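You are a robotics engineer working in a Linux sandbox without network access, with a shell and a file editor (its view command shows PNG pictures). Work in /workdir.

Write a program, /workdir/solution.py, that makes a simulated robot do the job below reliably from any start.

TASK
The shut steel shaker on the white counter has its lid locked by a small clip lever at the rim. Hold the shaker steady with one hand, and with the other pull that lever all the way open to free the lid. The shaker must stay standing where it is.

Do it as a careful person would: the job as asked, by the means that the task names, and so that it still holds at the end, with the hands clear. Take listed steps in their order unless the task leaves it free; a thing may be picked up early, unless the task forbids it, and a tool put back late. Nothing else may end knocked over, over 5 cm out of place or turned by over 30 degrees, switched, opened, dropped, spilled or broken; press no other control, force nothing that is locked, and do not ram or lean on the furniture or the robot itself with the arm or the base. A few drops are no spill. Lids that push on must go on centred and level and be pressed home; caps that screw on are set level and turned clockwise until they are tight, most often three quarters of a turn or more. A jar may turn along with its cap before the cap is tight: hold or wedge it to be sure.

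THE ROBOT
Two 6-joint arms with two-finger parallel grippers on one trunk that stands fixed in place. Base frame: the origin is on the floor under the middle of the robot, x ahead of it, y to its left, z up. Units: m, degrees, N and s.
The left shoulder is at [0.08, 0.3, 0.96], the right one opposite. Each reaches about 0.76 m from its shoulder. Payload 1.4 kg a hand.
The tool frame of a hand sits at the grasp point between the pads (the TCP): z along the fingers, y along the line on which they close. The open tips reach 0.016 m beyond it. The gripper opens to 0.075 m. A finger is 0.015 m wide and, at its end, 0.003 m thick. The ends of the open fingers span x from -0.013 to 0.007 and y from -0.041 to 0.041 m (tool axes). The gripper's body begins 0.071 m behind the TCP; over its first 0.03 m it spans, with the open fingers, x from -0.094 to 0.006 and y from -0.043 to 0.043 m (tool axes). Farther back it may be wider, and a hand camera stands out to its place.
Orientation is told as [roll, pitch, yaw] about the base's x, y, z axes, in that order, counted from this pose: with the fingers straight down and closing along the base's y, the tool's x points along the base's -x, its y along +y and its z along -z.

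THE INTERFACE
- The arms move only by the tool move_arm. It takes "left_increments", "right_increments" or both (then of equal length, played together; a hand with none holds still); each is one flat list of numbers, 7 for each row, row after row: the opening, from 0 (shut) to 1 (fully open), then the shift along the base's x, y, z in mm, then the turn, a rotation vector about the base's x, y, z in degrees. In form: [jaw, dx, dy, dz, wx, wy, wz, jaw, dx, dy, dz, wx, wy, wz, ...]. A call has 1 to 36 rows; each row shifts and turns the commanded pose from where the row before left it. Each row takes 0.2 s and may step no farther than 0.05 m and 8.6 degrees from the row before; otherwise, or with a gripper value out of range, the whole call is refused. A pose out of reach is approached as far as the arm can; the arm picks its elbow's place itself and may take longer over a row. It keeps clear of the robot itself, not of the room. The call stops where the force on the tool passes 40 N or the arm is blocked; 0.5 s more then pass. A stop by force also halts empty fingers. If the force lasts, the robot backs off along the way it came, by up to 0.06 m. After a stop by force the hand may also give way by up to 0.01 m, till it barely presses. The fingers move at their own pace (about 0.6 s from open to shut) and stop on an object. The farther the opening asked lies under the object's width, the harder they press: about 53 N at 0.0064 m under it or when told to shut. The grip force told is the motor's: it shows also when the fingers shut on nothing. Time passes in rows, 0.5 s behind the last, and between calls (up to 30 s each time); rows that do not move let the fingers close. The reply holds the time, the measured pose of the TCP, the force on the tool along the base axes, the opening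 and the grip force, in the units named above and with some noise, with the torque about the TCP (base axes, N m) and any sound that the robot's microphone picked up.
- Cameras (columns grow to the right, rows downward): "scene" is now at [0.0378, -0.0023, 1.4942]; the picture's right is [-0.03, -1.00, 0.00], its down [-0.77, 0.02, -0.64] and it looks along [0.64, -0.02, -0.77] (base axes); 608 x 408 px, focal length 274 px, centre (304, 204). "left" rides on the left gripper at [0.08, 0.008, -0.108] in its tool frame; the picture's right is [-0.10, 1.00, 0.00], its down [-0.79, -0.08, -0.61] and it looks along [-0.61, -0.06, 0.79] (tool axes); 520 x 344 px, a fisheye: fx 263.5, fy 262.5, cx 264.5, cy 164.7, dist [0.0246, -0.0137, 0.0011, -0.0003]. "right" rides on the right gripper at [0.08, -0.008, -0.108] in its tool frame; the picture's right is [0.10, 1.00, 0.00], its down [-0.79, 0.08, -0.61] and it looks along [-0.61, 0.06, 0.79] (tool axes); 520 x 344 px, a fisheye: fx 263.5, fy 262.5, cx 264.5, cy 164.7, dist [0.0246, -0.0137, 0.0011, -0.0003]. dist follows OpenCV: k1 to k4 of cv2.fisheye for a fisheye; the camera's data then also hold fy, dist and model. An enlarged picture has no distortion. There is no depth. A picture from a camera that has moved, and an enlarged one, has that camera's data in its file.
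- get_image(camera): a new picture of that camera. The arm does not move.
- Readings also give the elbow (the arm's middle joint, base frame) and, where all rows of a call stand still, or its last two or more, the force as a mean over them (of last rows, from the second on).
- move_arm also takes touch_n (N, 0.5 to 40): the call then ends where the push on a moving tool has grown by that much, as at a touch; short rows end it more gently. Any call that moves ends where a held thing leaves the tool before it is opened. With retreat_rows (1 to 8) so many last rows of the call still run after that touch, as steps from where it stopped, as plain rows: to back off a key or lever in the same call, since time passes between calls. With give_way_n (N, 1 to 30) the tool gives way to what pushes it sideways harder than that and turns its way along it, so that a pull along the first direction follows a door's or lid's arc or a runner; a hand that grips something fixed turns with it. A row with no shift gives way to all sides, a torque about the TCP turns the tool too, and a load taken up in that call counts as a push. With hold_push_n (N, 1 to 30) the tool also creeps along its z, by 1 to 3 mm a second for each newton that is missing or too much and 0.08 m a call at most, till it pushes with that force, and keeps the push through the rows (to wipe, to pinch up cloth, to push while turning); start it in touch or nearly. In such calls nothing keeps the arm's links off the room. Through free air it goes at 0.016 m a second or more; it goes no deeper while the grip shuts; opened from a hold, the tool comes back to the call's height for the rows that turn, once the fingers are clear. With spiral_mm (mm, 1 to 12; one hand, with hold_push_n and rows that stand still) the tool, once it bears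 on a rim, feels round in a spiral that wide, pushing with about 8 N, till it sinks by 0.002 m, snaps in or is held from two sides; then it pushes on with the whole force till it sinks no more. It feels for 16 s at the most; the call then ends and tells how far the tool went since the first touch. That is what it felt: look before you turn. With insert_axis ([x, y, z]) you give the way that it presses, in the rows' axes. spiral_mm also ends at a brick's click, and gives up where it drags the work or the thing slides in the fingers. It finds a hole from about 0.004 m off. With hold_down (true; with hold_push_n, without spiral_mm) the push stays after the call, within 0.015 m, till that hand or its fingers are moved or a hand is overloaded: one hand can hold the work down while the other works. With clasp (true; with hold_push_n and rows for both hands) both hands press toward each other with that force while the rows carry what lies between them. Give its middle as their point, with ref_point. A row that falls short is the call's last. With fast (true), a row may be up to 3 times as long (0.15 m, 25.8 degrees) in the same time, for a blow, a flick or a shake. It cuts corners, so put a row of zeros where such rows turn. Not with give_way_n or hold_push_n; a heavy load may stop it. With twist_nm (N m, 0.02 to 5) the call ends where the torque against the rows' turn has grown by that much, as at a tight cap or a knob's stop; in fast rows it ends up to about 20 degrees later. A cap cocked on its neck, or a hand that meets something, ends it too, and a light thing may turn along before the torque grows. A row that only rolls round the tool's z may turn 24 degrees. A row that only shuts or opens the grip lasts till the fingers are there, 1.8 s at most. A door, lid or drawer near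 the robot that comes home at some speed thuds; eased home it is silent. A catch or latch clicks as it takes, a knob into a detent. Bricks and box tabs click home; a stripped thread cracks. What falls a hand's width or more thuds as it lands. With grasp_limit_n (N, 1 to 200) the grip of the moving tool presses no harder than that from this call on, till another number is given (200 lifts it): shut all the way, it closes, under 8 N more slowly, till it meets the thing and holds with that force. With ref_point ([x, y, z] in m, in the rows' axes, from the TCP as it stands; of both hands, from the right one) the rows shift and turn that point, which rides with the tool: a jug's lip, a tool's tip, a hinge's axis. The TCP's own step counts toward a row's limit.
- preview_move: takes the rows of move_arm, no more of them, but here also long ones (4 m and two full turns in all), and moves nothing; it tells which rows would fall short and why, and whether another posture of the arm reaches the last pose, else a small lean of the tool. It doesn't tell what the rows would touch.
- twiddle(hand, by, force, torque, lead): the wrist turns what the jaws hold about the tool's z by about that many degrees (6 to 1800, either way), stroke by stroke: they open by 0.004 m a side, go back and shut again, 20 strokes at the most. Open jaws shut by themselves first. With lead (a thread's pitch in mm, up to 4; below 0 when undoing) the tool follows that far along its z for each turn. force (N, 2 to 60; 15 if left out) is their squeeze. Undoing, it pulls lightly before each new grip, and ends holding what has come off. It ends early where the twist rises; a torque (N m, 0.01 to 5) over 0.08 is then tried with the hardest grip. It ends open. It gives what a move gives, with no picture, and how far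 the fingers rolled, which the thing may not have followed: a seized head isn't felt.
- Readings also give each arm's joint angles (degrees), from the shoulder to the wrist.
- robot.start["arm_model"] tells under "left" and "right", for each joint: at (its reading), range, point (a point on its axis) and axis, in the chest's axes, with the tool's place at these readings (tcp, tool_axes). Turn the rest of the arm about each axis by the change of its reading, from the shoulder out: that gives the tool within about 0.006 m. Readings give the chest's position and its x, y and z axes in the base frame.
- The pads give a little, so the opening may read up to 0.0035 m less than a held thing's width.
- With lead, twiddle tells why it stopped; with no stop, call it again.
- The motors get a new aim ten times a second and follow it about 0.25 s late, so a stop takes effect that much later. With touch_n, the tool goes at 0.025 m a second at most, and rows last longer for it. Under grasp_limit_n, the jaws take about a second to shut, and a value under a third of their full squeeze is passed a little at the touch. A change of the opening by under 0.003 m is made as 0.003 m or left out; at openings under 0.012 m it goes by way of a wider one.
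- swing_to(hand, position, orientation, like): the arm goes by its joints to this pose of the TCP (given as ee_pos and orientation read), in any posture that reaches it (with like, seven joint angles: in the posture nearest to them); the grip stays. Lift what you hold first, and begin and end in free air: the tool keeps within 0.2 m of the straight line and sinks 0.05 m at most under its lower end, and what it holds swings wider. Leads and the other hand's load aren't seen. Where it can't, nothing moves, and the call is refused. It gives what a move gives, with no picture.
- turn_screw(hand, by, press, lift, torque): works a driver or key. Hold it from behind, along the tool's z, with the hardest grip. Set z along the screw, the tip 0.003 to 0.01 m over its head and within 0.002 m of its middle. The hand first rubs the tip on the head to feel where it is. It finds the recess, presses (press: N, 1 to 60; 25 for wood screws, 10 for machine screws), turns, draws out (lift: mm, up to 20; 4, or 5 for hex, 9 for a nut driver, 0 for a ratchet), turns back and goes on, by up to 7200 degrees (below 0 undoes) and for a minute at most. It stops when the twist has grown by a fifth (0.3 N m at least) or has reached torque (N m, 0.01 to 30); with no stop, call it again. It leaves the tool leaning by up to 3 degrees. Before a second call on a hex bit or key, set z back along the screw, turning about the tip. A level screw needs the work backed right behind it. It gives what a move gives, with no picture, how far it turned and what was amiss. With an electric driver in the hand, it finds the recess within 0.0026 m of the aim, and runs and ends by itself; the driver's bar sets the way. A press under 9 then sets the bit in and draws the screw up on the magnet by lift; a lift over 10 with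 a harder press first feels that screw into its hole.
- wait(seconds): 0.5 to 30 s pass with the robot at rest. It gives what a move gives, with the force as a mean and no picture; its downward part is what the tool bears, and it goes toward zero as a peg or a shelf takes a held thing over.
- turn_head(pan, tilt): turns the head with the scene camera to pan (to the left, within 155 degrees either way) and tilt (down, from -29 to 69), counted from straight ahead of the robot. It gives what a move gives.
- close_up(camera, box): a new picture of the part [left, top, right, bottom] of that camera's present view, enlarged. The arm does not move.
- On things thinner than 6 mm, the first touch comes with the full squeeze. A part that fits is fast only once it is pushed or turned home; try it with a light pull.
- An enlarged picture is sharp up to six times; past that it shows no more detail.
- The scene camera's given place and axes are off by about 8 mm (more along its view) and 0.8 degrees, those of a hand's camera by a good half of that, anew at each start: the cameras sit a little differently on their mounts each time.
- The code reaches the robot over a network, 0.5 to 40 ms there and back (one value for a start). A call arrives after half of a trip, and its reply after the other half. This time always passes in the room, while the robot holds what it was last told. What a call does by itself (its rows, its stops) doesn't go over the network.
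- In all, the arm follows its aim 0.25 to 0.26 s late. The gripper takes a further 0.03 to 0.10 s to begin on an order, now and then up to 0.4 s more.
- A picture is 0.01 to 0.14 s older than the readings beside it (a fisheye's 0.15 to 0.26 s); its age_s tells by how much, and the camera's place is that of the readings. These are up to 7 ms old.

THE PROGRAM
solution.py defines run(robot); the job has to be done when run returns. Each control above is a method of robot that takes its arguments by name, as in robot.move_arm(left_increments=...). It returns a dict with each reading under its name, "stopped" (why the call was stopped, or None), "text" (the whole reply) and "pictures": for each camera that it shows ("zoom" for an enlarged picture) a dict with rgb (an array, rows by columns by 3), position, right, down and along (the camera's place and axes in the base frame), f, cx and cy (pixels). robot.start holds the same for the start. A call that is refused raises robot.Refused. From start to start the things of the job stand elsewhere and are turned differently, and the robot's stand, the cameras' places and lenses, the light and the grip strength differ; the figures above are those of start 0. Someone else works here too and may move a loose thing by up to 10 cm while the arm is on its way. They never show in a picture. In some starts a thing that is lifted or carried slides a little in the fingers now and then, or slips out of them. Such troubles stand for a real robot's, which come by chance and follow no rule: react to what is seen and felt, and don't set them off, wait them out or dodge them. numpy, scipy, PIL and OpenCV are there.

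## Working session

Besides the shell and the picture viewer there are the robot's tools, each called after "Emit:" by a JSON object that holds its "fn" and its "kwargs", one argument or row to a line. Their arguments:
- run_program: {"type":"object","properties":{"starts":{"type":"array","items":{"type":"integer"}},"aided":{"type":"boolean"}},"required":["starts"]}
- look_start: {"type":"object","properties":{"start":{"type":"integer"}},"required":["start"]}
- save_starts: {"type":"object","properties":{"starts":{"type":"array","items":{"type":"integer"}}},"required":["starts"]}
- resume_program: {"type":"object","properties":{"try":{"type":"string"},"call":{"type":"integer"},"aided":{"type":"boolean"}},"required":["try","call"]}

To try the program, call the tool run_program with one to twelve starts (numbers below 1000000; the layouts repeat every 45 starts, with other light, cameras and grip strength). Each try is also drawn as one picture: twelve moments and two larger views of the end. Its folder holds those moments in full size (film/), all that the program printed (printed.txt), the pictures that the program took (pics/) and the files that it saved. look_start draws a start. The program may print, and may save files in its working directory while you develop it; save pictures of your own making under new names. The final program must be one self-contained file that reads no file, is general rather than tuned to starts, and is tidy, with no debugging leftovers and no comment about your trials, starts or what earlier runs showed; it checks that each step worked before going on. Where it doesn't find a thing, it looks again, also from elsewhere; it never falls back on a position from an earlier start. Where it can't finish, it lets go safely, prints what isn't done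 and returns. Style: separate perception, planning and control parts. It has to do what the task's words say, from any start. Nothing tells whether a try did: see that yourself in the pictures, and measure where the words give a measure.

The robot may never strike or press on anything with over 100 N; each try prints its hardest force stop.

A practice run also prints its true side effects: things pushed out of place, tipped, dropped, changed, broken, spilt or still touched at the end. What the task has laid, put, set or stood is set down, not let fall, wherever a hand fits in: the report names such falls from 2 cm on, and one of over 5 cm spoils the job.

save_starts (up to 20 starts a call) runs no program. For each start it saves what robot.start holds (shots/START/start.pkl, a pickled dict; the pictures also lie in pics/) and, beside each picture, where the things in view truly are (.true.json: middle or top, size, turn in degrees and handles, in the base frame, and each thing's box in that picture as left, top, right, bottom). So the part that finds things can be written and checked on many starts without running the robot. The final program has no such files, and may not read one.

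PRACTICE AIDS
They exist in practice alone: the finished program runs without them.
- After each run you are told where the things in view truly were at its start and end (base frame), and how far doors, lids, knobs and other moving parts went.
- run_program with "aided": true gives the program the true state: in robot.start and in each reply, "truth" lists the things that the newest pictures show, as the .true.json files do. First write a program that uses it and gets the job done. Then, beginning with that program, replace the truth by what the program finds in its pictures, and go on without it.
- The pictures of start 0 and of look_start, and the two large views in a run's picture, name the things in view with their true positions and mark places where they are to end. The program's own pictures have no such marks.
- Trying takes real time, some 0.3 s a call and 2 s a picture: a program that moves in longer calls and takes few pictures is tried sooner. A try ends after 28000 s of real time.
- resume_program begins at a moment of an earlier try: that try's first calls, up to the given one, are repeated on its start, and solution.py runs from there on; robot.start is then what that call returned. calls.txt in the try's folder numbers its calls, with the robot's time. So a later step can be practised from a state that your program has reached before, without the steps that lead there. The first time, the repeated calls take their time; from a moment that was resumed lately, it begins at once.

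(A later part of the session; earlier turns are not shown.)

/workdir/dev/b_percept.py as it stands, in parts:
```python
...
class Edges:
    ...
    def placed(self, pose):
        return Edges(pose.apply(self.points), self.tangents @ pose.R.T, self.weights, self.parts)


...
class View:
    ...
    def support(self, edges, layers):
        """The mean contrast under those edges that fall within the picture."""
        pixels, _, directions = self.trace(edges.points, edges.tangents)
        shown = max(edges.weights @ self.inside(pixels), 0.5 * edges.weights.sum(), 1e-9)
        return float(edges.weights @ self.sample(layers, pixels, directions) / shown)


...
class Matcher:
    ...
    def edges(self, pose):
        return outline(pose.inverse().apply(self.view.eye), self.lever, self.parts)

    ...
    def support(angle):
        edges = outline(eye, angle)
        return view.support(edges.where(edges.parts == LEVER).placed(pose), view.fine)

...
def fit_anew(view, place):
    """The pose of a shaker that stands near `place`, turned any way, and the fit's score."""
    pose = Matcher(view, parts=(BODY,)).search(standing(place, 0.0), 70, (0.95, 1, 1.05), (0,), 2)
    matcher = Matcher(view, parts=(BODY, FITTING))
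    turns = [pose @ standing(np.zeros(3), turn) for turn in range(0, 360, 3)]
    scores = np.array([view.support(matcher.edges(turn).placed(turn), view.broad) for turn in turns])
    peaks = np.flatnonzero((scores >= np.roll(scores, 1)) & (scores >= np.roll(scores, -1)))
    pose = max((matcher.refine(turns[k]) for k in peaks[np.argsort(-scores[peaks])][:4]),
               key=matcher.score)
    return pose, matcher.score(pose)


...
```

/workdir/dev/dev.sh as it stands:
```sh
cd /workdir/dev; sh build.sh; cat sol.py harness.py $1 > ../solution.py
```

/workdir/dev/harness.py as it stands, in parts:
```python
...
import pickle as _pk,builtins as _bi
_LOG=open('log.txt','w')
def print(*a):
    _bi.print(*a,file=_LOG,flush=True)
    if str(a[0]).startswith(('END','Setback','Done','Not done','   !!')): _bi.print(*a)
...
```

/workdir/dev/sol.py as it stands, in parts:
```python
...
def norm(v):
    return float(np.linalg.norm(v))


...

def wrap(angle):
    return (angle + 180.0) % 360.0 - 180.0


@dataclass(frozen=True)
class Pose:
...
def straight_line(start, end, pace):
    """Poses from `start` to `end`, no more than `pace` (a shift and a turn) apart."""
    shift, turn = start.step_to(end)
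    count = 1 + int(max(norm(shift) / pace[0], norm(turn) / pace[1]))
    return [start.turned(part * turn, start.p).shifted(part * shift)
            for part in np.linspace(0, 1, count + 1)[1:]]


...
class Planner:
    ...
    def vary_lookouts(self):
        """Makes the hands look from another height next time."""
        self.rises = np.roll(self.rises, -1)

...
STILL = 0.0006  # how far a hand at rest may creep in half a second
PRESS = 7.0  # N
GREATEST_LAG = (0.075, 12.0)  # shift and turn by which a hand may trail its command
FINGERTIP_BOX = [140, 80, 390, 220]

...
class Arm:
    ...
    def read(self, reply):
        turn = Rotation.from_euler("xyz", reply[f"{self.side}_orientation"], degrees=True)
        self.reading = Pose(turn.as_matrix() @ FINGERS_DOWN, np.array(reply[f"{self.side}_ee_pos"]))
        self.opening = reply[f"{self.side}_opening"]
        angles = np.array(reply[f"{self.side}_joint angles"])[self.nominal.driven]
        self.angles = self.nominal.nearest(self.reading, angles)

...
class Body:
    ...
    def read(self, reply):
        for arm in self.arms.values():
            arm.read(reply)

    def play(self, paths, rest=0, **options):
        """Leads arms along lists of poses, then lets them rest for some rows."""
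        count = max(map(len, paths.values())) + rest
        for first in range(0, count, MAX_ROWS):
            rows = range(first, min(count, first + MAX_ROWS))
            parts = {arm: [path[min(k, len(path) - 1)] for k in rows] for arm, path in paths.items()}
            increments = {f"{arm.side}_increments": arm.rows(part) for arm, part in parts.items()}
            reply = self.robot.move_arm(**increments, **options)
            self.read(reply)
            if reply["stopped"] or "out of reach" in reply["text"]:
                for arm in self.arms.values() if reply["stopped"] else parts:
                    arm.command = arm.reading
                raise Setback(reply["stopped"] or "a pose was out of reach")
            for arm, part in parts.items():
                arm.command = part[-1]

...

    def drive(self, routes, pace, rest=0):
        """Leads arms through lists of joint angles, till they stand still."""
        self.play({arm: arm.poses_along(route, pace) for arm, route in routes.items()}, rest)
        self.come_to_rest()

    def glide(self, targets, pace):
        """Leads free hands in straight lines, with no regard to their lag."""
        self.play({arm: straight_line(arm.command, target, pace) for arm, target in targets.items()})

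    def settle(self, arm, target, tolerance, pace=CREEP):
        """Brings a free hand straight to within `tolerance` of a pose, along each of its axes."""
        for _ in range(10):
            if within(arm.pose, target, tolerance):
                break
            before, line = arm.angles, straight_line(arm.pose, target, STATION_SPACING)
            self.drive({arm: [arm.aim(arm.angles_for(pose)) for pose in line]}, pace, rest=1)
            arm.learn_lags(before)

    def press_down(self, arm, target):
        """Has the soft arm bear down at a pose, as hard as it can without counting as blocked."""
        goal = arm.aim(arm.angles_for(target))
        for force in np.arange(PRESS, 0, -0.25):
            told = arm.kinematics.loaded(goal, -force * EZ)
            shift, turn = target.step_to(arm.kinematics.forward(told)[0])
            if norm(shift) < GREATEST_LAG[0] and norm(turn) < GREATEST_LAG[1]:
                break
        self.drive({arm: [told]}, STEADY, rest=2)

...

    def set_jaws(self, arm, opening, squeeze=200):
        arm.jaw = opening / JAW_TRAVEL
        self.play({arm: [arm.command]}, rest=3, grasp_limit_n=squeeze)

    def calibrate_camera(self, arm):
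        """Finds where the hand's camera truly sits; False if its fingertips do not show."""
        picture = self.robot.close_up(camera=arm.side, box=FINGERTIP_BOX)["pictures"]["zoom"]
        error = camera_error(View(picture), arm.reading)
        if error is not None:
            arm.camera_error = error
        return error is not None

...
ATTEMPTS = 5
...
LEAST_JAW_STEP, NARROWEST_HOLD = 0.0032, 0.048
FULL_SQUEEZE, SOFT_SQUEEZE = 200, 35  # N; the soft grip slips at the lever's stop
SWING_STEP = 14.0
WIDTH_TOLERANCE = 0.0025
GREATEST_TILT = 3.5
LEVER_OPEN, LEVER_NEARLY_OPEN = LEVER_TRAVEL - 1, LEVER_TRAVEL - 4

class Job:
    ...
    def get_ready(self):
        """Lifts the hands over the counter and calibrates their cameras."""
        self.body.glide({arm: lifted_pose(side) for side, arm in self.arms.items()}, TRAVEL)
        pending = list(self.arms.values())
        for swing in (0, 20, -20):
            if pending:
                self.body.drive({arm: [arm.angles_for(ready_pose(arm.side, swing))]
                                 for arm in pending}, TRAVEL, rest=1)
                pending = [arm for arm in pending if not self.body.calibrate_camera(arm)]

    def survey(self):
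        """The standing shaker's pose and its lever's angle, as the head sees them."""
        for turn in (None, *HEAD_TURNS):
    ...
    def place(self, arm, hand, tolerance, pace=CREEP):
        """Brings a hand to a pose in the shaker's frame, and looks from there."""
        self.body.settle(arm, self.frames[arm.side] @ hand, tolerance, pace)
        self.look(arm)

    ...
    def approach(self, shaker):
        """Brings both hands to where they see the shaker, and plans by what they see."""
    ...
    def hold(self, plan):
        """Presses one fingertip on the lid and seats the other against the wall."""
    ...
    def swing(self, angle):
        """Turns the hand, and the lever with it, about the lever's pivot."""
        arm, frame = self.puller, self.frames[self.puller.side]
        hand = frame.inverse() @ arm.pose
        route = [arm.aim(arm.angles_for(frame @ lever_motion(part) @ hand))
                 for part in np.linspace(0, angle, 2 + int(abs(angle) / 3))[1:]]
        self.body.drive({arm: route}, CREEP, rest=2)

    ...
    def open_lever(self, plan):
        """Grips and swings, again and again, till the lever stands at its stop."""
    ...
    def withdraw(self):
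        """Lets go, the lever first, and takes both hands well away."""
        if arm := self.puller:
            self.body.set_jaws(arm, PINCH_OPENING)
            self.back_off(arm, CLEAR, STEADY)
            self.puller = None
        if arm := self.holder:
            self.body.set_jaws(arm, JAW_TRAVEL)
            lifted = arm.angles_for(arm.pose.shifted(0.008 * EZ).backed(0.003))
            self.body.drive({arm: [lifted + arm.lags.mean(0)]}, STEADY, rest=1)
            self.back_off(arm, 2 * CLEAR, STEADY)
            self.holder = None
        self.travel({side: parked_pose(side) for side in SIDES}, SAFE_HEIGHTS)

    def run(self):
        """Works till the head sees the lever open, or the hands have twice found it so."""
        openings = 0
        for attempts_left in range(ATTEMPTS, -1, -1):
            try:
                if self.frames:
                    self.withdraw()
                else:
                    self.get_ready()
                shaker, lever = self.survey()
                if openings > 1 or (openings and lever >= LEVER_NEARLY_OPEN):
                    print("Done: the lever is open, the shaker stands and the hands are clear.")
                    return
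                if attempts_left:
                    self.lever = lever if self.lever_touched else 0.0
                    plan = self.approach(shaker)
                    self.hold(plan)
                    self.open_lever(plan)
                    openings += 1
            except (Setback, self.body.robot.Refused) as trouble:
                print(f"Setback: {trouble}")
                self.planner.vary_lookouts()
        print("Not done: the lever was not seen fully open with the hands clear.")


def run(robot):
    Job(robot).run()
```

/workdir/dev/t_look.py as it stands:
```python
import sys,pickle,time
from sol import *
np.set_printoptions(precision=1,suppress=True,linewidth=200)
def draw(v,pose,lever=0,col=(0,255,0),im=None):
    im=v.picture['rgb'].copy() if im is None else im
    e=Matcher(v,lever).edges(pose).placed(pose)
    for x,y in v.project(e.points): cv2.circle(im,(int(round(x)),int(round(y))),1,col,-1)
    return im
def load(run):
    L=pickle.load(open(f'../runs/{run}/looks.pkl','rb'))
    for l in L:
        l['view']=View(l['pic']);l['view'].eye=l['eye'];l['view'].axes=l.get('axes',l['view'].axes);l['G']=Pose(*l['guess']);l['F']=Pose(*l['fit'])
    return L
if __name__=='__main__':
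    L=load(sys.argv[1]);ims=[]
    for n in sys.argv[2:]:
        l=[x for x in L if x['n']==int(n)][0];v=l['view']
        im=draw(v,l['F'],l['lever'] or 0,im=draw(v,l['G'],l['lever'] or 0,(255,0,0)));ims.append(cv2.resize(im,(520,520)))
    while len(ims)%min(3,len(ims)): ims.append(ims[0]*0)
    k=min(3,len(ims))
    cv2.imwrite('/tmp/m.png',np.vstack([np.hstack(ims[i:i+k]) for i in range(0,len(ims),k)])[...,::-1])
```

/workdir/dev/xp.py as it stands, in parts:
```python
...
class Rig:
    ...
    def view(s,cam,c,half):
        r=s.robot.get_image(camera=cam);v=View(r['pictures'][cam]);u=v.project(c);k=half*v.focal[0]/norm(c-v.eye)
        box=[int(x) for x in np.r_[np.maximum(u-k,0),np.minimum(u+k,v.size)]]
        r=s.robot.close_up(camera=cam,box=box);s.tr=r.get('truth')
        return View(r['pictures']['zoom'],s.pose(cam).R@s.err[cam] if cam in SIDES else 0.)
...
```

Emit:
{"fn": "run_program", "kwargs": {
  "starts": [62,87,82,58,53,74,47,71,86,88,55,80],
  "aided": true
}}

```text
start 62: the program ran to its end; ended at 187 s after 131 calls; force stops 0; side effects: none; picture: runs/043_start62/film.png
truly, at the start (base frame, m): front steel shaker middle [0.744, -0.007, 0.982], turned -176.0 degrees; front steel shaker clip middle [0.706, 0.041, 1.05], turned to 0.0 degrees (shut 0.0, open 50.0)
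truly, at the end (base frame, m): front steel shaker middle [0.747, -0.007, 0.982], turned -177.0 degrees; front steel shaker clip middle [0.697, 0.055, 1.039], turned to 50.0 degrees (shut 0.0, open 50.0)
truly, parts that move: front steel shaker clip turns from 0 (shut) to 50 (open) degrees: 0 at the start, 0 to 50 on the way, 50 at the end; front steel shaker lid turns from 0 (shut) to 105 (open) degrees: -0 at the start, -0 to -0 on the way, -0 at the end
Done: the lever is open, the shaker stands and the hands are clear.
END clock 185.4 max tilt 0 min elbow 39.3 min score 0.23  T:d=[3 0 0] yaw-1 tilt0 lev=50.0

start 87: the program ran to its end; ended at 157 s after 111 calls; force stops 0; side effects: none; picture: runs/043_start87/film.png
truly, at the start (base frame, m): front steel shaker middle [0.72, 0.015, 0.982], turned -153.0 degrees; front steel shaker clip middle [0.665, 0.044, 1.05], turned to 0.0 degrees (shut 0.0, open 50.0)
truly, at the end (base frame, m): front steel shaker middle [0.724, 0.02, 0.982], turned -151.0 degrees; front steel shaker clip middle [0.652, 0.055, 1.039], turned to 49.9 degrees (shut 0.0, open 50.0)
truly, parts that move: front steel shaker clip turns from 0 (shut) to 50 (open) degrees: 0 at the start, 0 to 50 on the way, 49.9 at the end; front steel shaker lid turns from 0 (shut) to 105 (open) degrees: -0 at the start, -0 to -0 on the way, -0 at the end
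Done: the lever is open, the shaker stands and the hands are clear.
END clock 155.3 max tilt 1 min elbow 33.7 min score 0.20  T:d=[4 5 0] yaw+2 tilt0 lev=49.9

start 82: the program ran to its end; ended at 140 s after 95 calls; force stops 0; side effects: none; picture: runs/043_start82/film.png
truly, at the start (base frame, m): front steel shaker middle [0.713, -0.116, 0.982], turned -119.0 degrees; front steel shaker clip middle [0.652, -0.122, 1.05], turned to 0.0 degrees (shut 0.0, open 50.0)
truly, at the end (base frame, m): front steel shaker middle [0.715, -0.121, 0.982], turned -119.0 degrees; front steel shaker clip middle [0.636, -0.129, 1.039], turned to 50.0 degrees (shut 0.0, open 50.0)
truly, parts that move: front steel shaker clip turns from 0 (shut) to 50 (open) degrees: 0 at the start, 0 to 50 on the way, 50 at the end; front steel shaker lid turns from 0 (shut) to 105 (open) degrees: -0 at the start, -0 to -0 on the way, -0 at the end
Done: the lever is open, the shaker stands and the hands are clear.
END clock 138.8 max tilt 1 min elbow 39.0 min score 0.22  T:d=[ 2 -5  0] yaw+0 tilt0 lev=50.0

start 58: the program ran to its end; ended at 168 s after 117 calls; force stops 0; side effects: none; picture: runs/043_start58/film.png
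truly, at the start (base frame, m): front steel shaker middle [0.705, -0.078, 0.982], turned -71.0 degrees; front steel shaker clip middle [0.669, -0.128, 1.05], turned to 0.0 degrees (shut 0.0, open 50.0)
truly, at the end (base frame, m): front steel shaker middle [0.71, -0.079, 0.982], turned -68.0 degrees; front steel shaker clip middle [0.667, -0.146, 1.039], turned to 50.0 degrees (shut 0.0, open 50.0)
truly, parts that move: front steel shaker clip turns from 0 (shut) to 50 (open) degrees: 0 at the start, 0 to 50 on the way, 50 at the end; front steel shaker lid turns from 0 (shut) to 105 (open) degrees: -0 at the start, -0 to -0 on the way, -0 at the end
Done: the lever is open, the shaker stands and the hands are clear.
END clock 166.4 max tilt 0 min elbow 44.0 min score 0.24  T:d=[ 5 -1  0] yaw+3 tilt0 lev=50.0

start 53: the program ran to its end; ended at 197 s after 141 calls; force stops 0; side effects: none; picture: runs/043_start53/film.png
truly, at the start (base frame, m): front steel shaker middle [0.674, -0.095, 0.982], turned 172.0 degrees; front steel shaker clip middle [0.646, -0.04, 1.05], turned to 0.0 degrees (shut 0.0, open 50.0)
truly, at the end (base frame, m): front steel shaker middle [0.682, -0.09, 0.982], turned 175.0 degrees; front steel shaker clip middle [0.642, -0.021, 1.039], turned to 50.0 degrees (shut 0.0, open 50.0)
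truly, parts that move: front steel shaker clip turns from 0 (shut) to 50 (open) degrees: 0 at the start, 0 to 50 on the way, 50 at the end; front steel shaker lid turns from 0 (shut) to 105 (open) degrees: -0 at the start, -0 to -0 on the way, -0 at the end
Done: the lever is open, the shaker stands and the hands are clear.
END clock 195.8 max tilt 0 min elbow 49.9 min score 0.21  T:d=[8 5 0] yaw+3 tilt0 lev=50.0

start 74: the program ran to its end; ended at 142 s after 99 calls; force stops 0; side effects: none; picture: runs/043_start74/film.png
truly, at the start (base frame, m): front steel shaker middle [0.651, 0.098, 0.982], turned -177.0 degrees; front steel shaker clip middle [0.613, 0.147, 1.05], turned to 0.0 degrees (shut 0.0, open 50.0); front steel shaker lid middle [0.651, 0.104, 1.058], turned to -0.0 degrees (shut 0.0, open 105.0)
truly, at the end (base frame, m): front steel shaker middle [0.655, 0.104, 0.982], turned -176.0 degrees; front steel shaker clip middle [0.604, 0.165, 1.039], turned to 50.0 degrees (shut 0.0, open 50.0); front steel shaker lid middle [0.655, 0.11, 1.058], turned to -0.0 degrees (shut 0.0, open 105.0)
truly, parts that move: front steel shaker clip turns from 0 (shut) to 50 (open) degrees: 0 at the start, 0 to 50 on the way, 50 at the end; front steel shaker lid turns from 0 (shut) to 105 (open) degrees: -0 at the start, -0 to -0 on the way, -0 at the end
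Done: the lever is open, the shaker stands and the hands are clear.
END clock 141.1 max tilt 0 min elbow 46.7 min score 0.22  T:d=[4 6 0] yaw+1 tilt0 lev=50.0

start 47: the program ran to its end; ended at 159 s after 114 calls; force stops 0; side effects: none; picture: runs/043_start47/film.png
truly, at the start (base frame, m): front steel shaker middle [0.633, -0.005, 0.982], turned 171.0 degrees; front steel shaker clip middle [0.606, 0.051, 1.05], turned to 0.0 degrees (shut 0.0, open 50.0)
truly, at the end (base frame, m): front steel shaker middle [0.64, 0.003, 0.982], turned 174.0 degrees; front steel shaker clip middle [0.601, 0.072, 1.039], turned to 49.7 degrees (shut 0.0, open 50.0)
truly, parts that move: front steel shaker clip turns from 0 (shut) to 50 (open) degrees: 0 at the start, 0 to 50 on the way, 49.7 at the end; front steel shaker lid turns from 0 (shut) to 105 (open) degrees: -0 at the start, -0 to -0 on the way, -0 at the end
Done: the lever is open, the shaker stands and the hands are clear.
END clock 157.3 max tilt 0 min elbow 47.8 min score 0.20  T:d=[7 8 0] yaw+3 tilt0 lev=49.7

start 71: the program ran to its end; ended at 192 s after 140 calls; force stops 0; side effects: none; picture: runs/043_start71/film.png
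truly, at the start (base frame, m): front steel shaker middle [0.628, 0.078, 0.982], turned -51.0 degrees; front steel shaker clip middle [0.611, 0.019, 1.05], turned to 0.0 degrees (shut 0.0, open 50.0); front steel shaker lid middle [0.624, 0.074, 1.058], turned to -0.0 degrees (shut 0.0, open 105.0)
truly, at the end (base frame, m): front steel shaker middle [0.634, 0.077, 0.982], turned -51.0 degrees; front steel shaker clip middle [0.612, 0.0, 1.039], turned to 50.0 degrees (shut 0.0, open 50.0); front steel shaker lid middle [0.63, 0.073, 1.058], turned to -0.0 degrees (shut 0.0, open 105.0)
truly, parts that move: front steel shaker clip turns from 0 (shut) to 50 (open) degrees: 0 at the start, 0 to 50 on the way, 50 at the end; front steel shaker lid turns from 0 (shut) to 105 (open) degrees: -0 at the start, -0 to -0 on the way, -0 at the end
Done: the lever is open, the shaker stands and the hands are clear.
END clock 191.2 max tilt 0 min elbow 37.0 min score 0.23  T:d=[ 6 -1  0] yaw+0 tilt0 lev=50.0

start 86: the program ran to its end; ended at 163 s after 120 calls; force stops 0; side effects: none; picture: runs/043_start86/film.png
truly, at the start (base frame, m): front steel shaker middle [0.615, 0.042, 0.982], turned -55.0 degrees; front steel shaker clip middle [0.594, -0.015, 1.05], turned to 0.0 degrees (shut 0.0, open 50.0); front steel shaker lid middle [0.61, 0.039, 1.058], turned to -0.0 degrees (shut 0.0, open 105.0)
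truly, at the end (base frame, m): front steel shaker middle [0.619, 0.04, 0.982], turned -57.0 degrees; front steel shaker clip middle [0.59, -0.035, 1.039], turned to 50.0 degrees (shut 0.0, open 50.0)
truly, parts that move: front steel shaker clip turns from 0 (shut) to 50 (open) degrees: 0 at the start, 0 to 50 on the way, 50 at the end; front steel shaker lid turns from 0 (shut) to 105 (open) degrees: -0 at the start, -0 to -0 on the way, -0 at the end
Done: the lever is open, the shaker stands and the hands are clear.
END clock 161.9 max tilt 0 min elbow 35.8 min score 0.27  T:d=[ 4 -2  0] yaw-2 tilt0 lev=50.0

start 88: the program ran to its end; ended at 160 s after 116 calls; force stops 0; side effects: none; picture: runs/043_start88/film.png
truly, at the start (base frame, m): front steel shaker middle [0.614, -0.045, 0.982], turned 169.0 degrees; front steel shaker clip middle [0.59, 0.011, 1.05], turned to 0.0 degrees (shut 0.0, open 50.0); front steel shaker lid middle [0.615, -0.04, 1.058], turned to -0.0 degrees (shut 0.0, open 105.0)
truly, at the end (base frame, m): front steel shaker middle [0.62, -0.042, 0.982], turned 170.0 degrees; front steel shaker clip middle [0.586, 0.029, 1.039], turned to 50.0 degrees (shut 0.0, open 50.0)
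truly, parts that move: front steel shaker clip turns from 0 (shut) to 50 (open) degrees: 0 at the start, 0 to 50 on the way, 50 at the end; front steel shaker lid turns from 0 (shut) to 105 (open) degrees: -0 at the start, -0 to -0 on the way, -0 at the end
Done: the lever is open, the shaker stands and the hands are clear.
END clock 158.9 max tilt 0 min elbow 34.9 min score 0.22  T:d=[6 3 0] yaw+1 tilt0 lev=50.0

start 55: the program ran to its end; ended at 149 s after 106 calls; force stops 0; side effects: none; picture: runs/043_start55/film.png
truly, at the start (base frame, m): front steel shaker middle [0.401, 0.144, 0.982], turned 173.0 degrees; front steel shaker clip middle [0.373, 0.199, 1.05], turned to 0.0 degrees (shut 0.0, open 50.0); front steel shaker lid middle [0.402, 0.15, 1.058], turned to -0.0 degrees (shut 0.0, open 105.0)
truly, at the end (base frame, m): front steel shaker middle [0.408, 0.146, 0.982], turned 174.0 degrees; front steel shaker clip middle [0.369, 0.215, 1.039], turned to 50.0 degrees (shut 0.0, open 50.0); front steel shaker lid middle [0.408, 0.152, 1.058], turned to -0.0 degrees (shut 0.0, open 105.0)
truly, parts that move: front steel shaker clip turns from 0 (shut) to 50 (open) degrees: 0 at the start, 0 to 50 on the way, 50 at the end; front steel shaker lid turns from 0 (shut) to 105 (open) degrees: -0 at the start, -0 to -0 on the way, -0 at the end
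Done: the lever is open, the shaker stands and the hands are clear.
END clock 147.5 max tilt 0 min elbow 69.6 min score 0.20  T:d=[7 2 0] yaw+1 tilt0 lev=50.0

start 80: the program ran to its end; ended at 154 s after 109 calls; force stops 0; side effects: none; picture: runs/043_start80/film.png
truly, at the start (base frame, m): front steel shaker middle [0.499, -0.293, 0.982], turned -124.0 degrees; front steel shaker clip middle [0.437, -0.294, 1.05], turned to 0.0 degrees (shut 0.0, open 50.0); front steel shaker lid middle [0.494, -0.29, 1.058], turned to -0.0 degrees (shut 0.0, open 105.0)
truly, at the end (base frame, m): front steel shaker middle [0.5, -0.298, 0.982], turned -127.0 degrees; front steel shaker clip middle [0.421, -0.296, 1.039], turned to 50.0 degrees (shut 0.0, open 50.0); front steel shaker lid middle [0.495, -0.295, 1.058], turned to -0.0 degrees (shut 0.0, open 105.0)
truly, parts that move: front steel shaker clip turns from 0 (shut) to 50 (open) degrees: 0 at the start, 0 to 50 on the way, 50 at the end; front steel shaker lid turns from 0 (shut) to 105 (open) degrees: -0 at the start, -0 to -0 on the way, -0 at the end
Done: the lever is open, the shaker stands and the hands are clear.
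END clock 152.2 max tilt 0 min elbow 33.4 min score 0.23  T:d=[ 1 -5  0] yaw-3 tilt0 lev=50.0
```

```bash
cd /workdir/dev; cat > t_sum.py <<'E'
import sys,re,glob
import numpy as np
for f in sorted(glob.glob(f'../runs/{sys.argv[1]}*/log.txt')):
    t=open(f).read();mv=[]
    for m in re.finditer(r'look (\w)([ ?]) (\S+) mv \[([^\]]*)\]',t): mv.append(np.linalg.norm(np.array(m[4].split(),float)))
    grips=re.findall(r'jaws \w \(0.0, (\d+)\) -> (\S+)',t)
    print(f.split('/')[2],re.findall(r'plan: (.*)',t)[-1],'| mv max %.1f'%max(mv),'| grips',[g[1] for g in grips],'| lever',re.findall(r'lever read (\S+)',t),'| rest',re.findall(r'rest (\d+)',t),'| short',t.count('settle short'),'| off',[round(float(x.split()[3]),1) for x in re.findall(r'offsets \w+ \[([^\]]*)\]',t)[-2:]])
    print('      wall',re.findall(r'look \w\? .*wallgap (\S+) lidgap (\S+) r_u (\d+)',t))
E
python t_sum.py 043; cut -c1-200 ../runs/043_start71/log.txt
```

```text
043_start47 puller left hold at 85 from 85 dip 25 | mv max 8.1 | grips ['0.0156', '0.0158'] | lever ['19.5', '49.5'] | rest [] | short 0 | off [1.1, 3.5]
      wall [('4.0', '-1.8', '27'), ('4.0', '-1.2', '31')]
043_start53 puller left hold at 85 from 85 dip 25 | mv max 6.2 | grips ['0.0151', '0.0157', '0.0157'] | lever ['17.0', '46.0', '49.5'] | rest [] | short 0 | off [8.5, -0.5]
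      wall [('3.1', '-1.4', '26'), ('3.0', '-1.6', '30'), ('3.2', '-0.5', '31')]
043_start55 puller left hold at 85 from 85 dip 25 | mv max 7.7 | grips ['0.0157', '0.0157'] | lever ['19.0', '50.0'] | rest [] | short 0 | off [-0.6, 1.7]
      wall [('3.3', '-1.4', '26'), ('2.7', '-1.5', '30')]
043_start58 puller right hold at -85 from -85 dip 25 | mv max 9.2 | grips ['0.0156', '0.0156', '0.0156'] | lever ['20.0', '46.5', '50.0'] | rest [] | short 0 | off [-0.1, 2.8]
      wall [('1.3', '-1.8', '24'), ('2.1', '-2.2', '27'), ('1.5', '-2.4', '28')]
043_start62 puller left hold at 78 from 78 dip 25 | mv max 5.7 | grips ['0.0156', '0.0159', '0.0157'] | lever ['19.0', '46.5', '49.5'] | rest [] | short 0 | off [2.9, 2.4]
      wall [('3.3', '-1.8', '25'), ('2.1', '-2.1', '27'), ('3.1', '-2.2', '29')]
043_start71 puller right hold at -85 from -85 dip 25 | mv max 10.3 | grips ['0.0155', '0.0158', '0.0158'] | lever ['17.5', '45.5', '50.0'] | rest [] | short 0 | off [2.6, 1.0]
      wall [('1.5', '-2.4', '25'), ('1.6', '-1.9', '28'), ('1.8', '-1.8', '29')]
043_start74 puller left hold at 85 from 85 dip 25 | mv max 8.7 | grips ['0.0157', '0.0156'] | lever ['19.0', '50.0'] | rest [] | short 0 | off [-0.8, -3.1]
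      wall [('2.5', '-1.6', '25'), ('2.3', '-1.8', '29')]
043_start80 puller right hold at -70 from -70 dip 25 | mv max 6.8 | grips ['0.0155', '0.0157'] | lever ['19.5', '50.0'] | rest [] | short 0 | off [1.8, 1.2]
      wall [('1.7', '-1.2', '24'), ('2.1', '-1.5', '29')]
043_start82 puller right hold at -55 from -55 dip 12 | mv max 6.3 | grips ['0.0155', '0.0158'] | lever ['16.0', '49.5'] | rest [] | short 0 | off [-0.4, -0.5]
      wall [('1.8', '-0.3', '41'), ('2.5', '-0.1', '43')]
043_start86 puller right hold at -85 from -85 dip 25 | mv max 7.4 | grips ['0.0155', '0.0158'] | lever ['19.0', '50.0'] | rest [] | short 0 | off [1.2, -0.9]
      wall [('1.0', '-1.5', '25'), ('1.0', '-1.6', '28')]
043_start87 puller left hold at 62 from 62 dip 25 | mv max 4.4 | grips ['0.0154', '0.0157'] | lever ['20.0', '50.0'] | rest [] | short 0 | off [4.1, 0.0]
      wall [('2.0', '-1.8', '25'), ('1.8', '-2.5', '29')]
043_start88 puller left hold at 85 from 85 dip 25 | mv max 8.0 | grips ['0.0156', '0.0154'] | lever ['19.5', '50.0'] | rest [] | short 0 | off [1.7, 0.2]
      wall [('3.4', '-1.6', '26'), ('3.0', '-1.3', '30')]
calib left True [ 2.   2.3 -0.7]
calib right True [ 4.4 -2.8  5.1]
  7 survey [635.2  84.9 900. ] 258 (0.5,)  T:d=[0 0 0] yaw+0 tilt0 lev=0.0
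plan: puller right hold at -85 from -85 dip 25
 10 look lW 0.29 mv [23.7 -9.4 14.9] [ 2.9  3.  -3.4] | wallgap 90.7 lidgap 43.3 r_u 106 dip 29 F [ 3.4 -0.5  1.1] | T:d=[0 0 0] yaw+0 tilt0 lev=0.0
    offsets left [ 0.   0.   0.1  2.7 -0.8  3.3] frame [615.7  64.7 899.7]
 11 look rW 0.30 mv [  9.3 -12.8   2.8] [1.  0.7 1. ] | tip [160.9  12.  184.6] dip 11 yaw -1.8 roll 0.4 o 0.035 | T:d=[0 0 0] yaw+0 tilt0 lev=0.0
    offsets right [ 0.  -0.  -0.   1.   0.4  0.2] frame [620.1  78.2 899.7]
plan: puller right hold at -85 from -85 dip 25
 14 look l  0.34 mv [0.1 0.4 0.3] [-0.1  0.1  0. ] | wallgap 100.3 lidgap 54.2 r_u 119 dip 26 F [ 3.  -1.1  1.2] | T:d=[0 0 0] yaw+0 tilt0 lev=0.0
    offsets left [ 0.   0.1  0.1  2.6 -0.8  3.5] frame [616.2  64.9 900. ]
 15 look r  0.29 mv [2.2 2.8 1.5] [ 0.1 -0.1 -0.6] | tip [163.1   0.7 167. ] dip 10 yaw 0.8 roll 1.4 o 0.035 | T:d=[0 0 0] yaw+0 tilt0 lev=0.0
    offsets right [0.  0.  0.  1.  0.4 0.1] frame [622.3  75.1 899.9]
plan: puller right hold at -85 from -85 dip 25
 20 look l  0.32 mv [-5.2 -0.4  0.1] [ 0.3 -0.   0.1] | wallgap 45.8 lidgap 37.0 r_u 65 dip 25 F [-4.   1.1 -1. ] | T:d=[0 0 0] yaw+0 tilt0 lev=0.0
 23 look l  0.30 mv [-0.9 -1.   0.7] [ 0.2  0.1 -0.1] | wallgap 17.8 lidgap 16.8 r_u 37 dip 25 F [-4.6  1.1 -0.6] | T:d=[0 0 0] yaw+0 tilt0 lev=0.0
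 26 look l  0.30 mv [-0.5 -0.7 -0.3] [-0.1 -0.  -0.1] | wallgap 1.7 lidgap 8.0 r_u 21 dip 25 F [-4.7  1.  -1. ] | T:d=[0 0 0] yaw+0 tilt0 lev=0.0
 29 look l  0.31 mv [ 0.3 -0.7 -3.1] [-0.2  0.1 -0.1] | wallgap 1.8 lidgap -1.3 r_u 20 dip 25 F [-1.3 -0.9  5.9] | T:d=[0 0 0] yaw+0 tilt0 lev=0.0
 30 narrow 0.0728 F [-1.2  1.   5.4] grasp 4.2
 35 look r  0.29 mv [-1.4 -0.2 -2.3] [-0.1 -0.1 -0. ] | tip [120.4   1.4 176.1] dip 10 yaw -0.1 roll -0.9 o 0.035 | T:d=[ 1 -1  0] yaw+0 tilt0 lev=0.0
 38 look r  0.28 mv [0.7 0.9 0.3] [-0.   0.2  0. ] | tip [ 92.8  -1.  164.1] dip 10 yaw -0.1 roll 0.5 o 0.035 | T:d=[ 1 -1  0] yaw+0 tilt0 lev=0.0
 41 look r  0.27 mv [-0.1  0.4 -0.1] [-0.  -0.2  0. ] | tip [ 77.5  -0.9 164.3] dip 10 yaw -0.1 roll 0.0 o 0.035 | T:d=[ 1 -1  0] yaw+0 tilt0 lev=0.0
 44 look r  0.26 mv [0.4 0.4 0.3] [-0.  -0.2 -0. ] | tip [ 59.4  -0.1 159.9] dip 10 yaw -0.0 roll -0.1 o 0.035 | T:d=[ 1 -1  0] yaw+0 tilt0 lev=0.0
 45 jaws r (0.0, 200) -> 0.0155 F [-6.2 -0.9  0.7] T:d=[ 1 -1  0] yaw+0 tilt0 lev=0.0
 46 narrow 0.0694 F [-1.5  0.8  5.3] grasp 3.4
 49 look r? 0.28 mv [ 1.2  3.2 -0.5] [ 0.2 -0.6 -0.7] | tip [ 63.5   0.7 159.6] dip -1 yaw 0.1 roll 0.1 o 0.0155 | T:d=[ 2 -1  0] yaw+0 tilt0 lev=6.9
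 50 narrow 0.066 F [-1.5  0.8  5.8] grasp 3.8
 53 look r? 0.28 mv [ 0.6  4.  -1.3] [ 0.2 -0.  -0.6] | tip [ 69.3   0.4 157.9] dip -11 yaw -0.2 roll 0.3 o 0.0155 | T:d=[ 3 -1  0] yaw-1 tilt0 lev=17.3
 54 jaws r (0.035,) -> 0.0347 F [0.9 1.8 2. ] T:d=[ 3 -1  0] yaw-1 tilt0 lev=17.4
 59 look l? 0.29 mv [0.2 3.  0.2] [-0.2 -0.1 -0.7] | wallgap 1.5 lidgap -2.4 r_u 25 dip 25 F [-1.2  0.2  4.7] | T:d=[ 3 -1  0] yaw-1 tilt0 lev=17.4
    lever read 17.5
 60 look r  0.30 mv [0.2 1.1 1.1] [-0.   0.  -0.5] | tip [103.5   1.2 156.3] dip -12 yaw 0.6 roll -1.0 o 0.0347 | T:d=[ 3 -1  0] yaw-1 tilt0 lev=17.4
 65 look r  0.31 mv [-2.2 -8.2  1. ] [-0.3  0.7  1.7] | tip [ 96.2   5.  161.6] dip 16 yaw -1.9 roll -0.4 o 0.0347 | T:d=[ 3 -1  0] yaw-1 tilt0 lev=17.4
 68 look r  0.30 mv [0.2 0.6 0.4] [-0.   0.2  0.1] | tip [ 79.3  -1.  153.9] dip 15 yaw -0.2 roll 0.8 o 0.0347 | T:d=[ 3 -1  0] yaw-1 tilt0 lev=17.4
 71 look r  0.28 mv [ 0.2  0.9 -0.1] [-0.1 -0.1 -0.2] | tip [ 61.2  -0.4 152.6] dip 15 yaw 0.2 roll 0.0 o 0.0347 | T:d=[ 3 -1  0] yaw-1 tilt0 lev=17.4
 72 jaws r (0.0, 35) -> 0.0158 F [-2.9 -0.7  0.8] T:d=[ 4 -1  0] yaw+0 tilt0 lev=16.8
 73 narrow 0.0632 F [-2.6  0.4  4.6] grasp 2.1
 76 look r? 0.30 mv [ 0.6  3.6 -0.8] [ 0.4 -0.5 -0. ] | tip [ 67.1   0.6 150.4] dip 0 yaw 0.1 roll 0.1 o 0.0158 | T:d=[ 4 -1  0] yaw+0 tilt0 lev=31.1
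 77 narrow 0.0598 F [-2.9  0.2  4.3] grasp 3.9
 80 look r? 0.29 mv [ 1.1  4.9 -1.9] [-0.  -0.3 -1. ] | tip [ 73.3   0.4 146.9] dip -14 yaw -0.2 roll 0.2 o 0.0158 | T:d=[ 5 -1  0] yaw+0 tilt0 lev=45.6
 81 jaws r (0.035,) -> 0.0347 F [-1.7  0.6  2.3] T:d=[ 5 -1  0] yaw+0 tilt0 lev=45.6
 84 look l? 0.30 mv [-0.9  1.9 -0.9] [-0.5 -0.4  0.7] | wallgap 1.6 lidgap -1.9 r_u 28 dip 24 F [-0.6  0.2  4.5] | T:d=[ 5 -1  0] yaw+0 tilt0 lev=45.6
    lever read 45.5
 85 look r  0.30 mv [0.1 0.5 0.7] [ 0.1 -0.2 -0.1] | tip [103.   -0.6 131.3] dip -15 yaw 0.0 roll 0.9 o 0.0347 | T:d=[ 5 -1  0] yaw+0 tilt0 lev=45.6
 92 look r  0.26 mv [-3.4 -9.2  3. ] [-0.4  0.7  1.4] | tip [110.3   7.7 141.6] dip 16 yaw -1.4 roll -0.3 o 0.0347 | T:d=[ 5 -1  0] yaw+0 tilt0 lev=45.6
 95 look r  0.26 mv [ 0.5  0.7 -0.8] [-0.   0.   0.1] | tip [ 90.8  -2.  147.9] dip 15 yaw 0.1 roll -0.2 o 0.0347 | T:d=[ 5 -1  0] yaw+0 tilt0 lev=45.6
113 look r  0.24 mv [1.6 1.6 1. ] [0.  0.1 0.1] | tip [ 72.4  -0.3 137.5] dip 15 yaw -0.3 roll -0.2 o 0.0347 | T:d=[ 5 -1  0] yaw+0 tilt0 lev=45.7
116 look r  0.23 mv [ 1.4  1.5 -0.9] [ 0.   0.1 -0. ] | tip [ 72.1  -2.  141.8] dip 15 yaw -0.0 roll -0.3 o 0.0347 | T:d=[ 5 -1  0] yaw+0 tilt0 lev=45.7
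117 jaws r (0.0, 35) -> 0.0158 F [0.  0.6 0.9] T:d=[ 5 -1  0] yaw+0 tilt0 lev=45.7
118 narrow 0.0561 F [-2.4  0.2  4.3] grasp 3.3
121 look r? 0.29 mv [ 0.4  2.5 -0.5] [ 0.3 -0.3 -1. ] | tip [ 72.5   0.3 142.3] dip 4 yaw 0.8 roll -0.7 o 0.0158 | T:d=[ 6 -1  0] yaw+0 tilt0 lev=50.0
122 jaws r (0.035,) -> 0.0347 F [ 1.4 -0.1 -0.2] T:d=[ 6 -1  0] yaw+0 tilt0 lev=50.0
128 look l? 0.30 mv [-0.   1.4  0. ] [-0.   0.1 -0.2] | wallgap 1.8 lidgap -1.8 r_u 29 dip 24 F [-1.6  0.   4.5] | T:d=[ 6 -1  0] yaw+0 tilt0 lev=50.0
    lever read 50.0
129 jaws r (0.035,) -> 0.0347 F [ 0.5  0.2 -1.8] T:d=[ 6 -1  0] yaw+0 tilt0 lev=50.0
132 jaws l (0.075,) -> 0.075 F [-2.  -0.2  5. ] T:d=[ 6 -1  0] yaw+0 tilt0 lev=50.0
140 survey [641.5  83.9 900. ] 257 (50.0,)  T:d=[ 6 -1  0] yaw+0 tilt0 lev=50.0
Done: the lever is open, the shaker stands and the hands are clear.
END clock 191.2 max tilt 0 min elbow 37.0 min score 0.23  T:d=[ 6 -1  0] yaw+0 tilt0 lev=50.0
```

View /workdir/runs/043_start62/film.png

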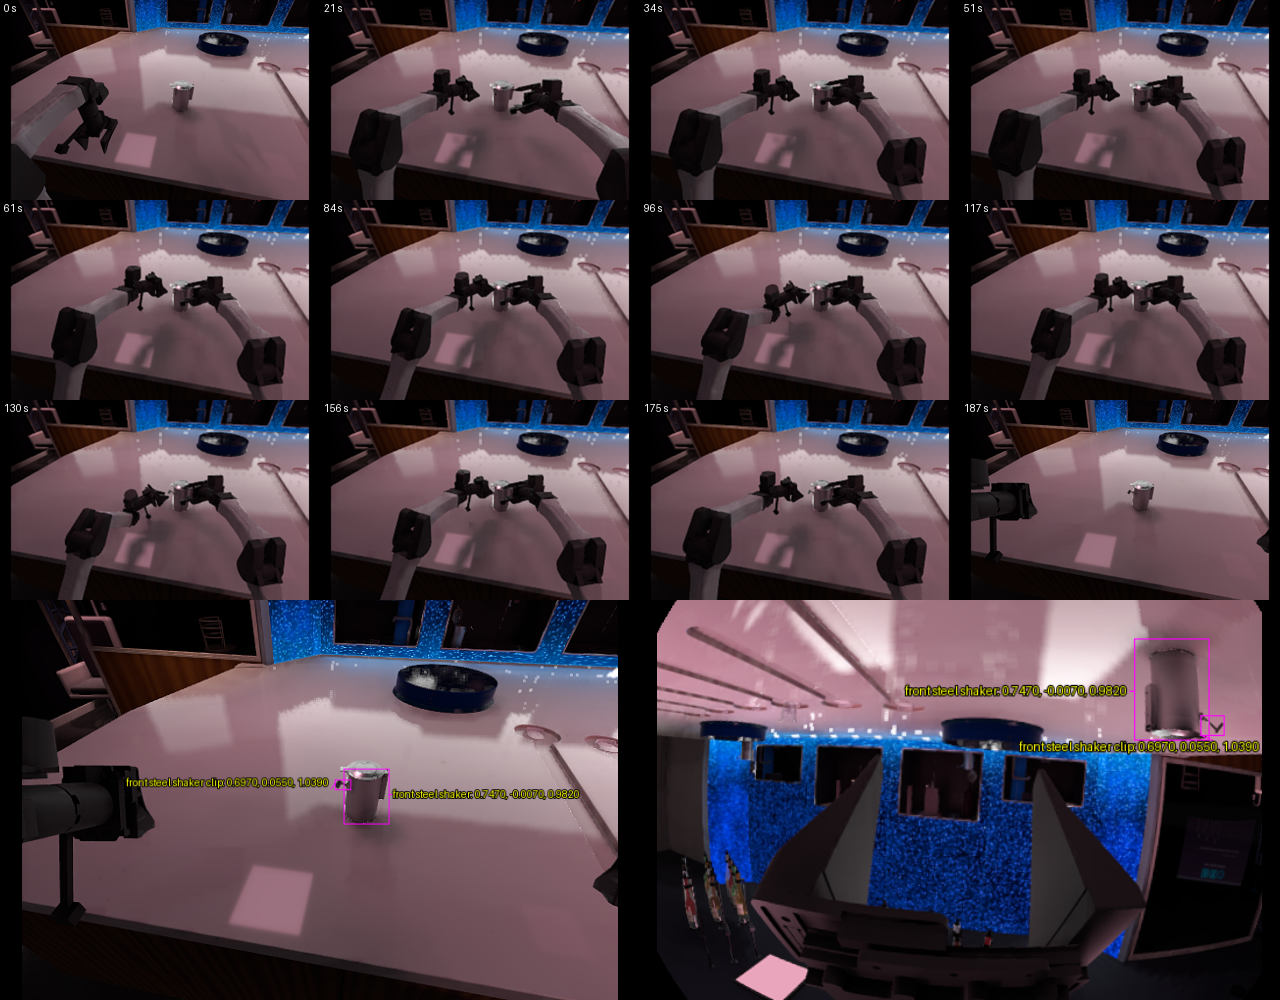

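```bash
cd /workdir/dev; sh build.sh; awk 'length>100{print FILENAME": "FNR": "length}' a_geom.py b_percept.py c_percept2.py d_plan.py e_control.py f_job.py; python - <<'E'
import re,ast
s=open('sol.py').read();t=ast.parse(s)
names=[]
for n in ast.walk(t):
    if isinstance(n,(ast.FunctionDef,ast.ClassDef)): names.append(n.name)
for n in t.body:
    if isinstance(n,ast.Assign):
        for x in ast.walk(n.targets[0]):
            if isinstance(x,ast.Name): names.append(x.id)
for n in names:
    if len(re.findall(r'\b'+n+r'\b',s))<2: print('unused',n)
for a in set(re.findall(r'self\.(\w+)',s)):
    if len(re.findall(r'\.'+a+r'\b',s))<2 and 'def '+a not in s: print('attr',a)
E
python -m pyflakes sol.py 2>&1 | head; cat build.sh
```

```text
b_percept.py: 302: 101
e_control.py: 97: 101
e_control.py: 123: 101
unused wrap
unused __matmul__
python3.13: No module named pyflakes
cd /workdir/dev; cat a_geom.py b_percept.py c_*.py d_*.py e_*.py f_*.py > sol.py
```

```bash
cd /workdir/dev; python - <<'E'
def sub(f,a,b,n=1):
    s=open(f).read();assert s.count(a)==n,(f,a,s.count(a));open(f,'w').write(s.replace(a,b))
sub('a_geom.py','''def wrap(angle):
    return (angle + 180.0) % 360.0 - 180.0


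''','')
sub('harness.py',"_LOG=open","def wrap(a): return (a+180.)%360.-180.\n_LOG=open")
sub('t_look.py',"def draw(","def wrap(a): return (a+180.)%360.-180.\ndef draw(")
sub('b_percept.py','''    scores = np.array([view.support(matcher.edges(turn).placed(turn), view.broad) for turn in turns])
''','''    scores = np.array([view.support(matcher.edges(t).placed(t), view.broad) for t in turns])
''')
sub('e_control.py','''            parts = {arm: [path[min(k, len(path) - 1)] for k in rows] for arm, path in paths.items()}
''','''            parts = {arm: [path[min(k, len(path) - 1)] for k in rows]
                     for arm, path in paths.items()}
''')
sub('e_control.py','''        self.play({arm: straight_line(arm.command, target, pace) for arm, target in targets.items()})
''','''        self.play({arm: straight_line(arm.command, goal, pace) for arm, goal in goals.items()})
''')
sub('e_control.py','def glide(self, targets, pace):','def glide(self, goals, pace):')
sub('e_control.py','def drive(self, routes, pace, rest=0):','def drive(self, routes, pace):')
sub('e_control.py','for arm, route in routes.items()}, rest)','for arm, route in routes.items()}, rest=1)')
sub('e_control.py','for pose in line]}, pace, rest=1)','for pose in line]}, pace)')
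sub('e_control.py','STEADY, rest=2)','STEADY)')
sub('f_job.py','TRAVEL, rest=1)','TRAVEL)',2)
sub('f_job.py','CREEP, rest=2)','CREEP)')
sub('f_job.py','STEADY, rest=1)','STEADY)')
sub('e_control.py','''PRESS = 7.0  # N
''','''PRESS = 7.0  # N
FULL_SQUEEZE, SOFT_SQUEEZE = 200, 35  # N; the soft grip slips at the lever's stop
''')
sub('f_job.py','''FULL_SQUEEZE, SOFT_SQUEEZE = 200, 35  # N; the soft grip slips at the lever's stop
''','')
sub('e_control.py','squeeze=200','squeeze=FULL_SQUEEZE')
sub('f_job.py','''                pending = [arm for arm in pending if not self.body.calibrate_camera(arm)]
''','''                pending = [arm for arm in pending if not self.body.calibrate_camera(arm)]
        for arm in pending:
            print(f"The {arm.side} camera does not show its fingertips; its given place is used.")
''')
s=open('f_job.py').read()
i=s.index('    def run(self):')
s=s[:i]+'''    def run(self):
        """Works till the head sees the lever open, or the hands have twice found it so."""
        openings, home = 0, None
        for attempts_left in range(ATTEMPTS, -1, -1):
            try:
                if self.frames:
                    self.withdraw()
                else:
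                    self.get_ready()
                shaker, self.lever = self.survey()
                if not self.lever_touched:
                    home, self.lever = shaker, 0.0
                if openings > 1 or (openings and self.lever >= LEVER_NEARLY_OPEN):
                    if norm(shaker.p - home.p) > GREATEST_DRIFT:
                        return "Not done: the lever is open, but the shaker has left its place."
                    return "Done: the lever is open, the shaker stands and the hands are clear."
                if attempts_left:
                    plan = self.approach(shaker)
                    self.hold(plan)
                    self.open_lever(plan)
                    openings += 1
            except (Setback, self.body.robot.Refused) as trouble:
                print(f"Setback: {trouble}")
                self.planner.vary_lookouts()
        return "Not done: the lever was not seen fully open with the hands clear."


def run(robot):
    print(Job(robot).run())
'''
s=s.replace('''GREATEST_TILT = 3.5
''','''GREATEST_TILT, GREATEST_DRIFT = 3.5, 0.05
''')
open('f_job.py','w').write(s)
E
sh dev.sh; awk 'length>100{print FILENAME": "FNR": "length}' sol.py; python -c "import sol"
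```

```text
(no output)
```

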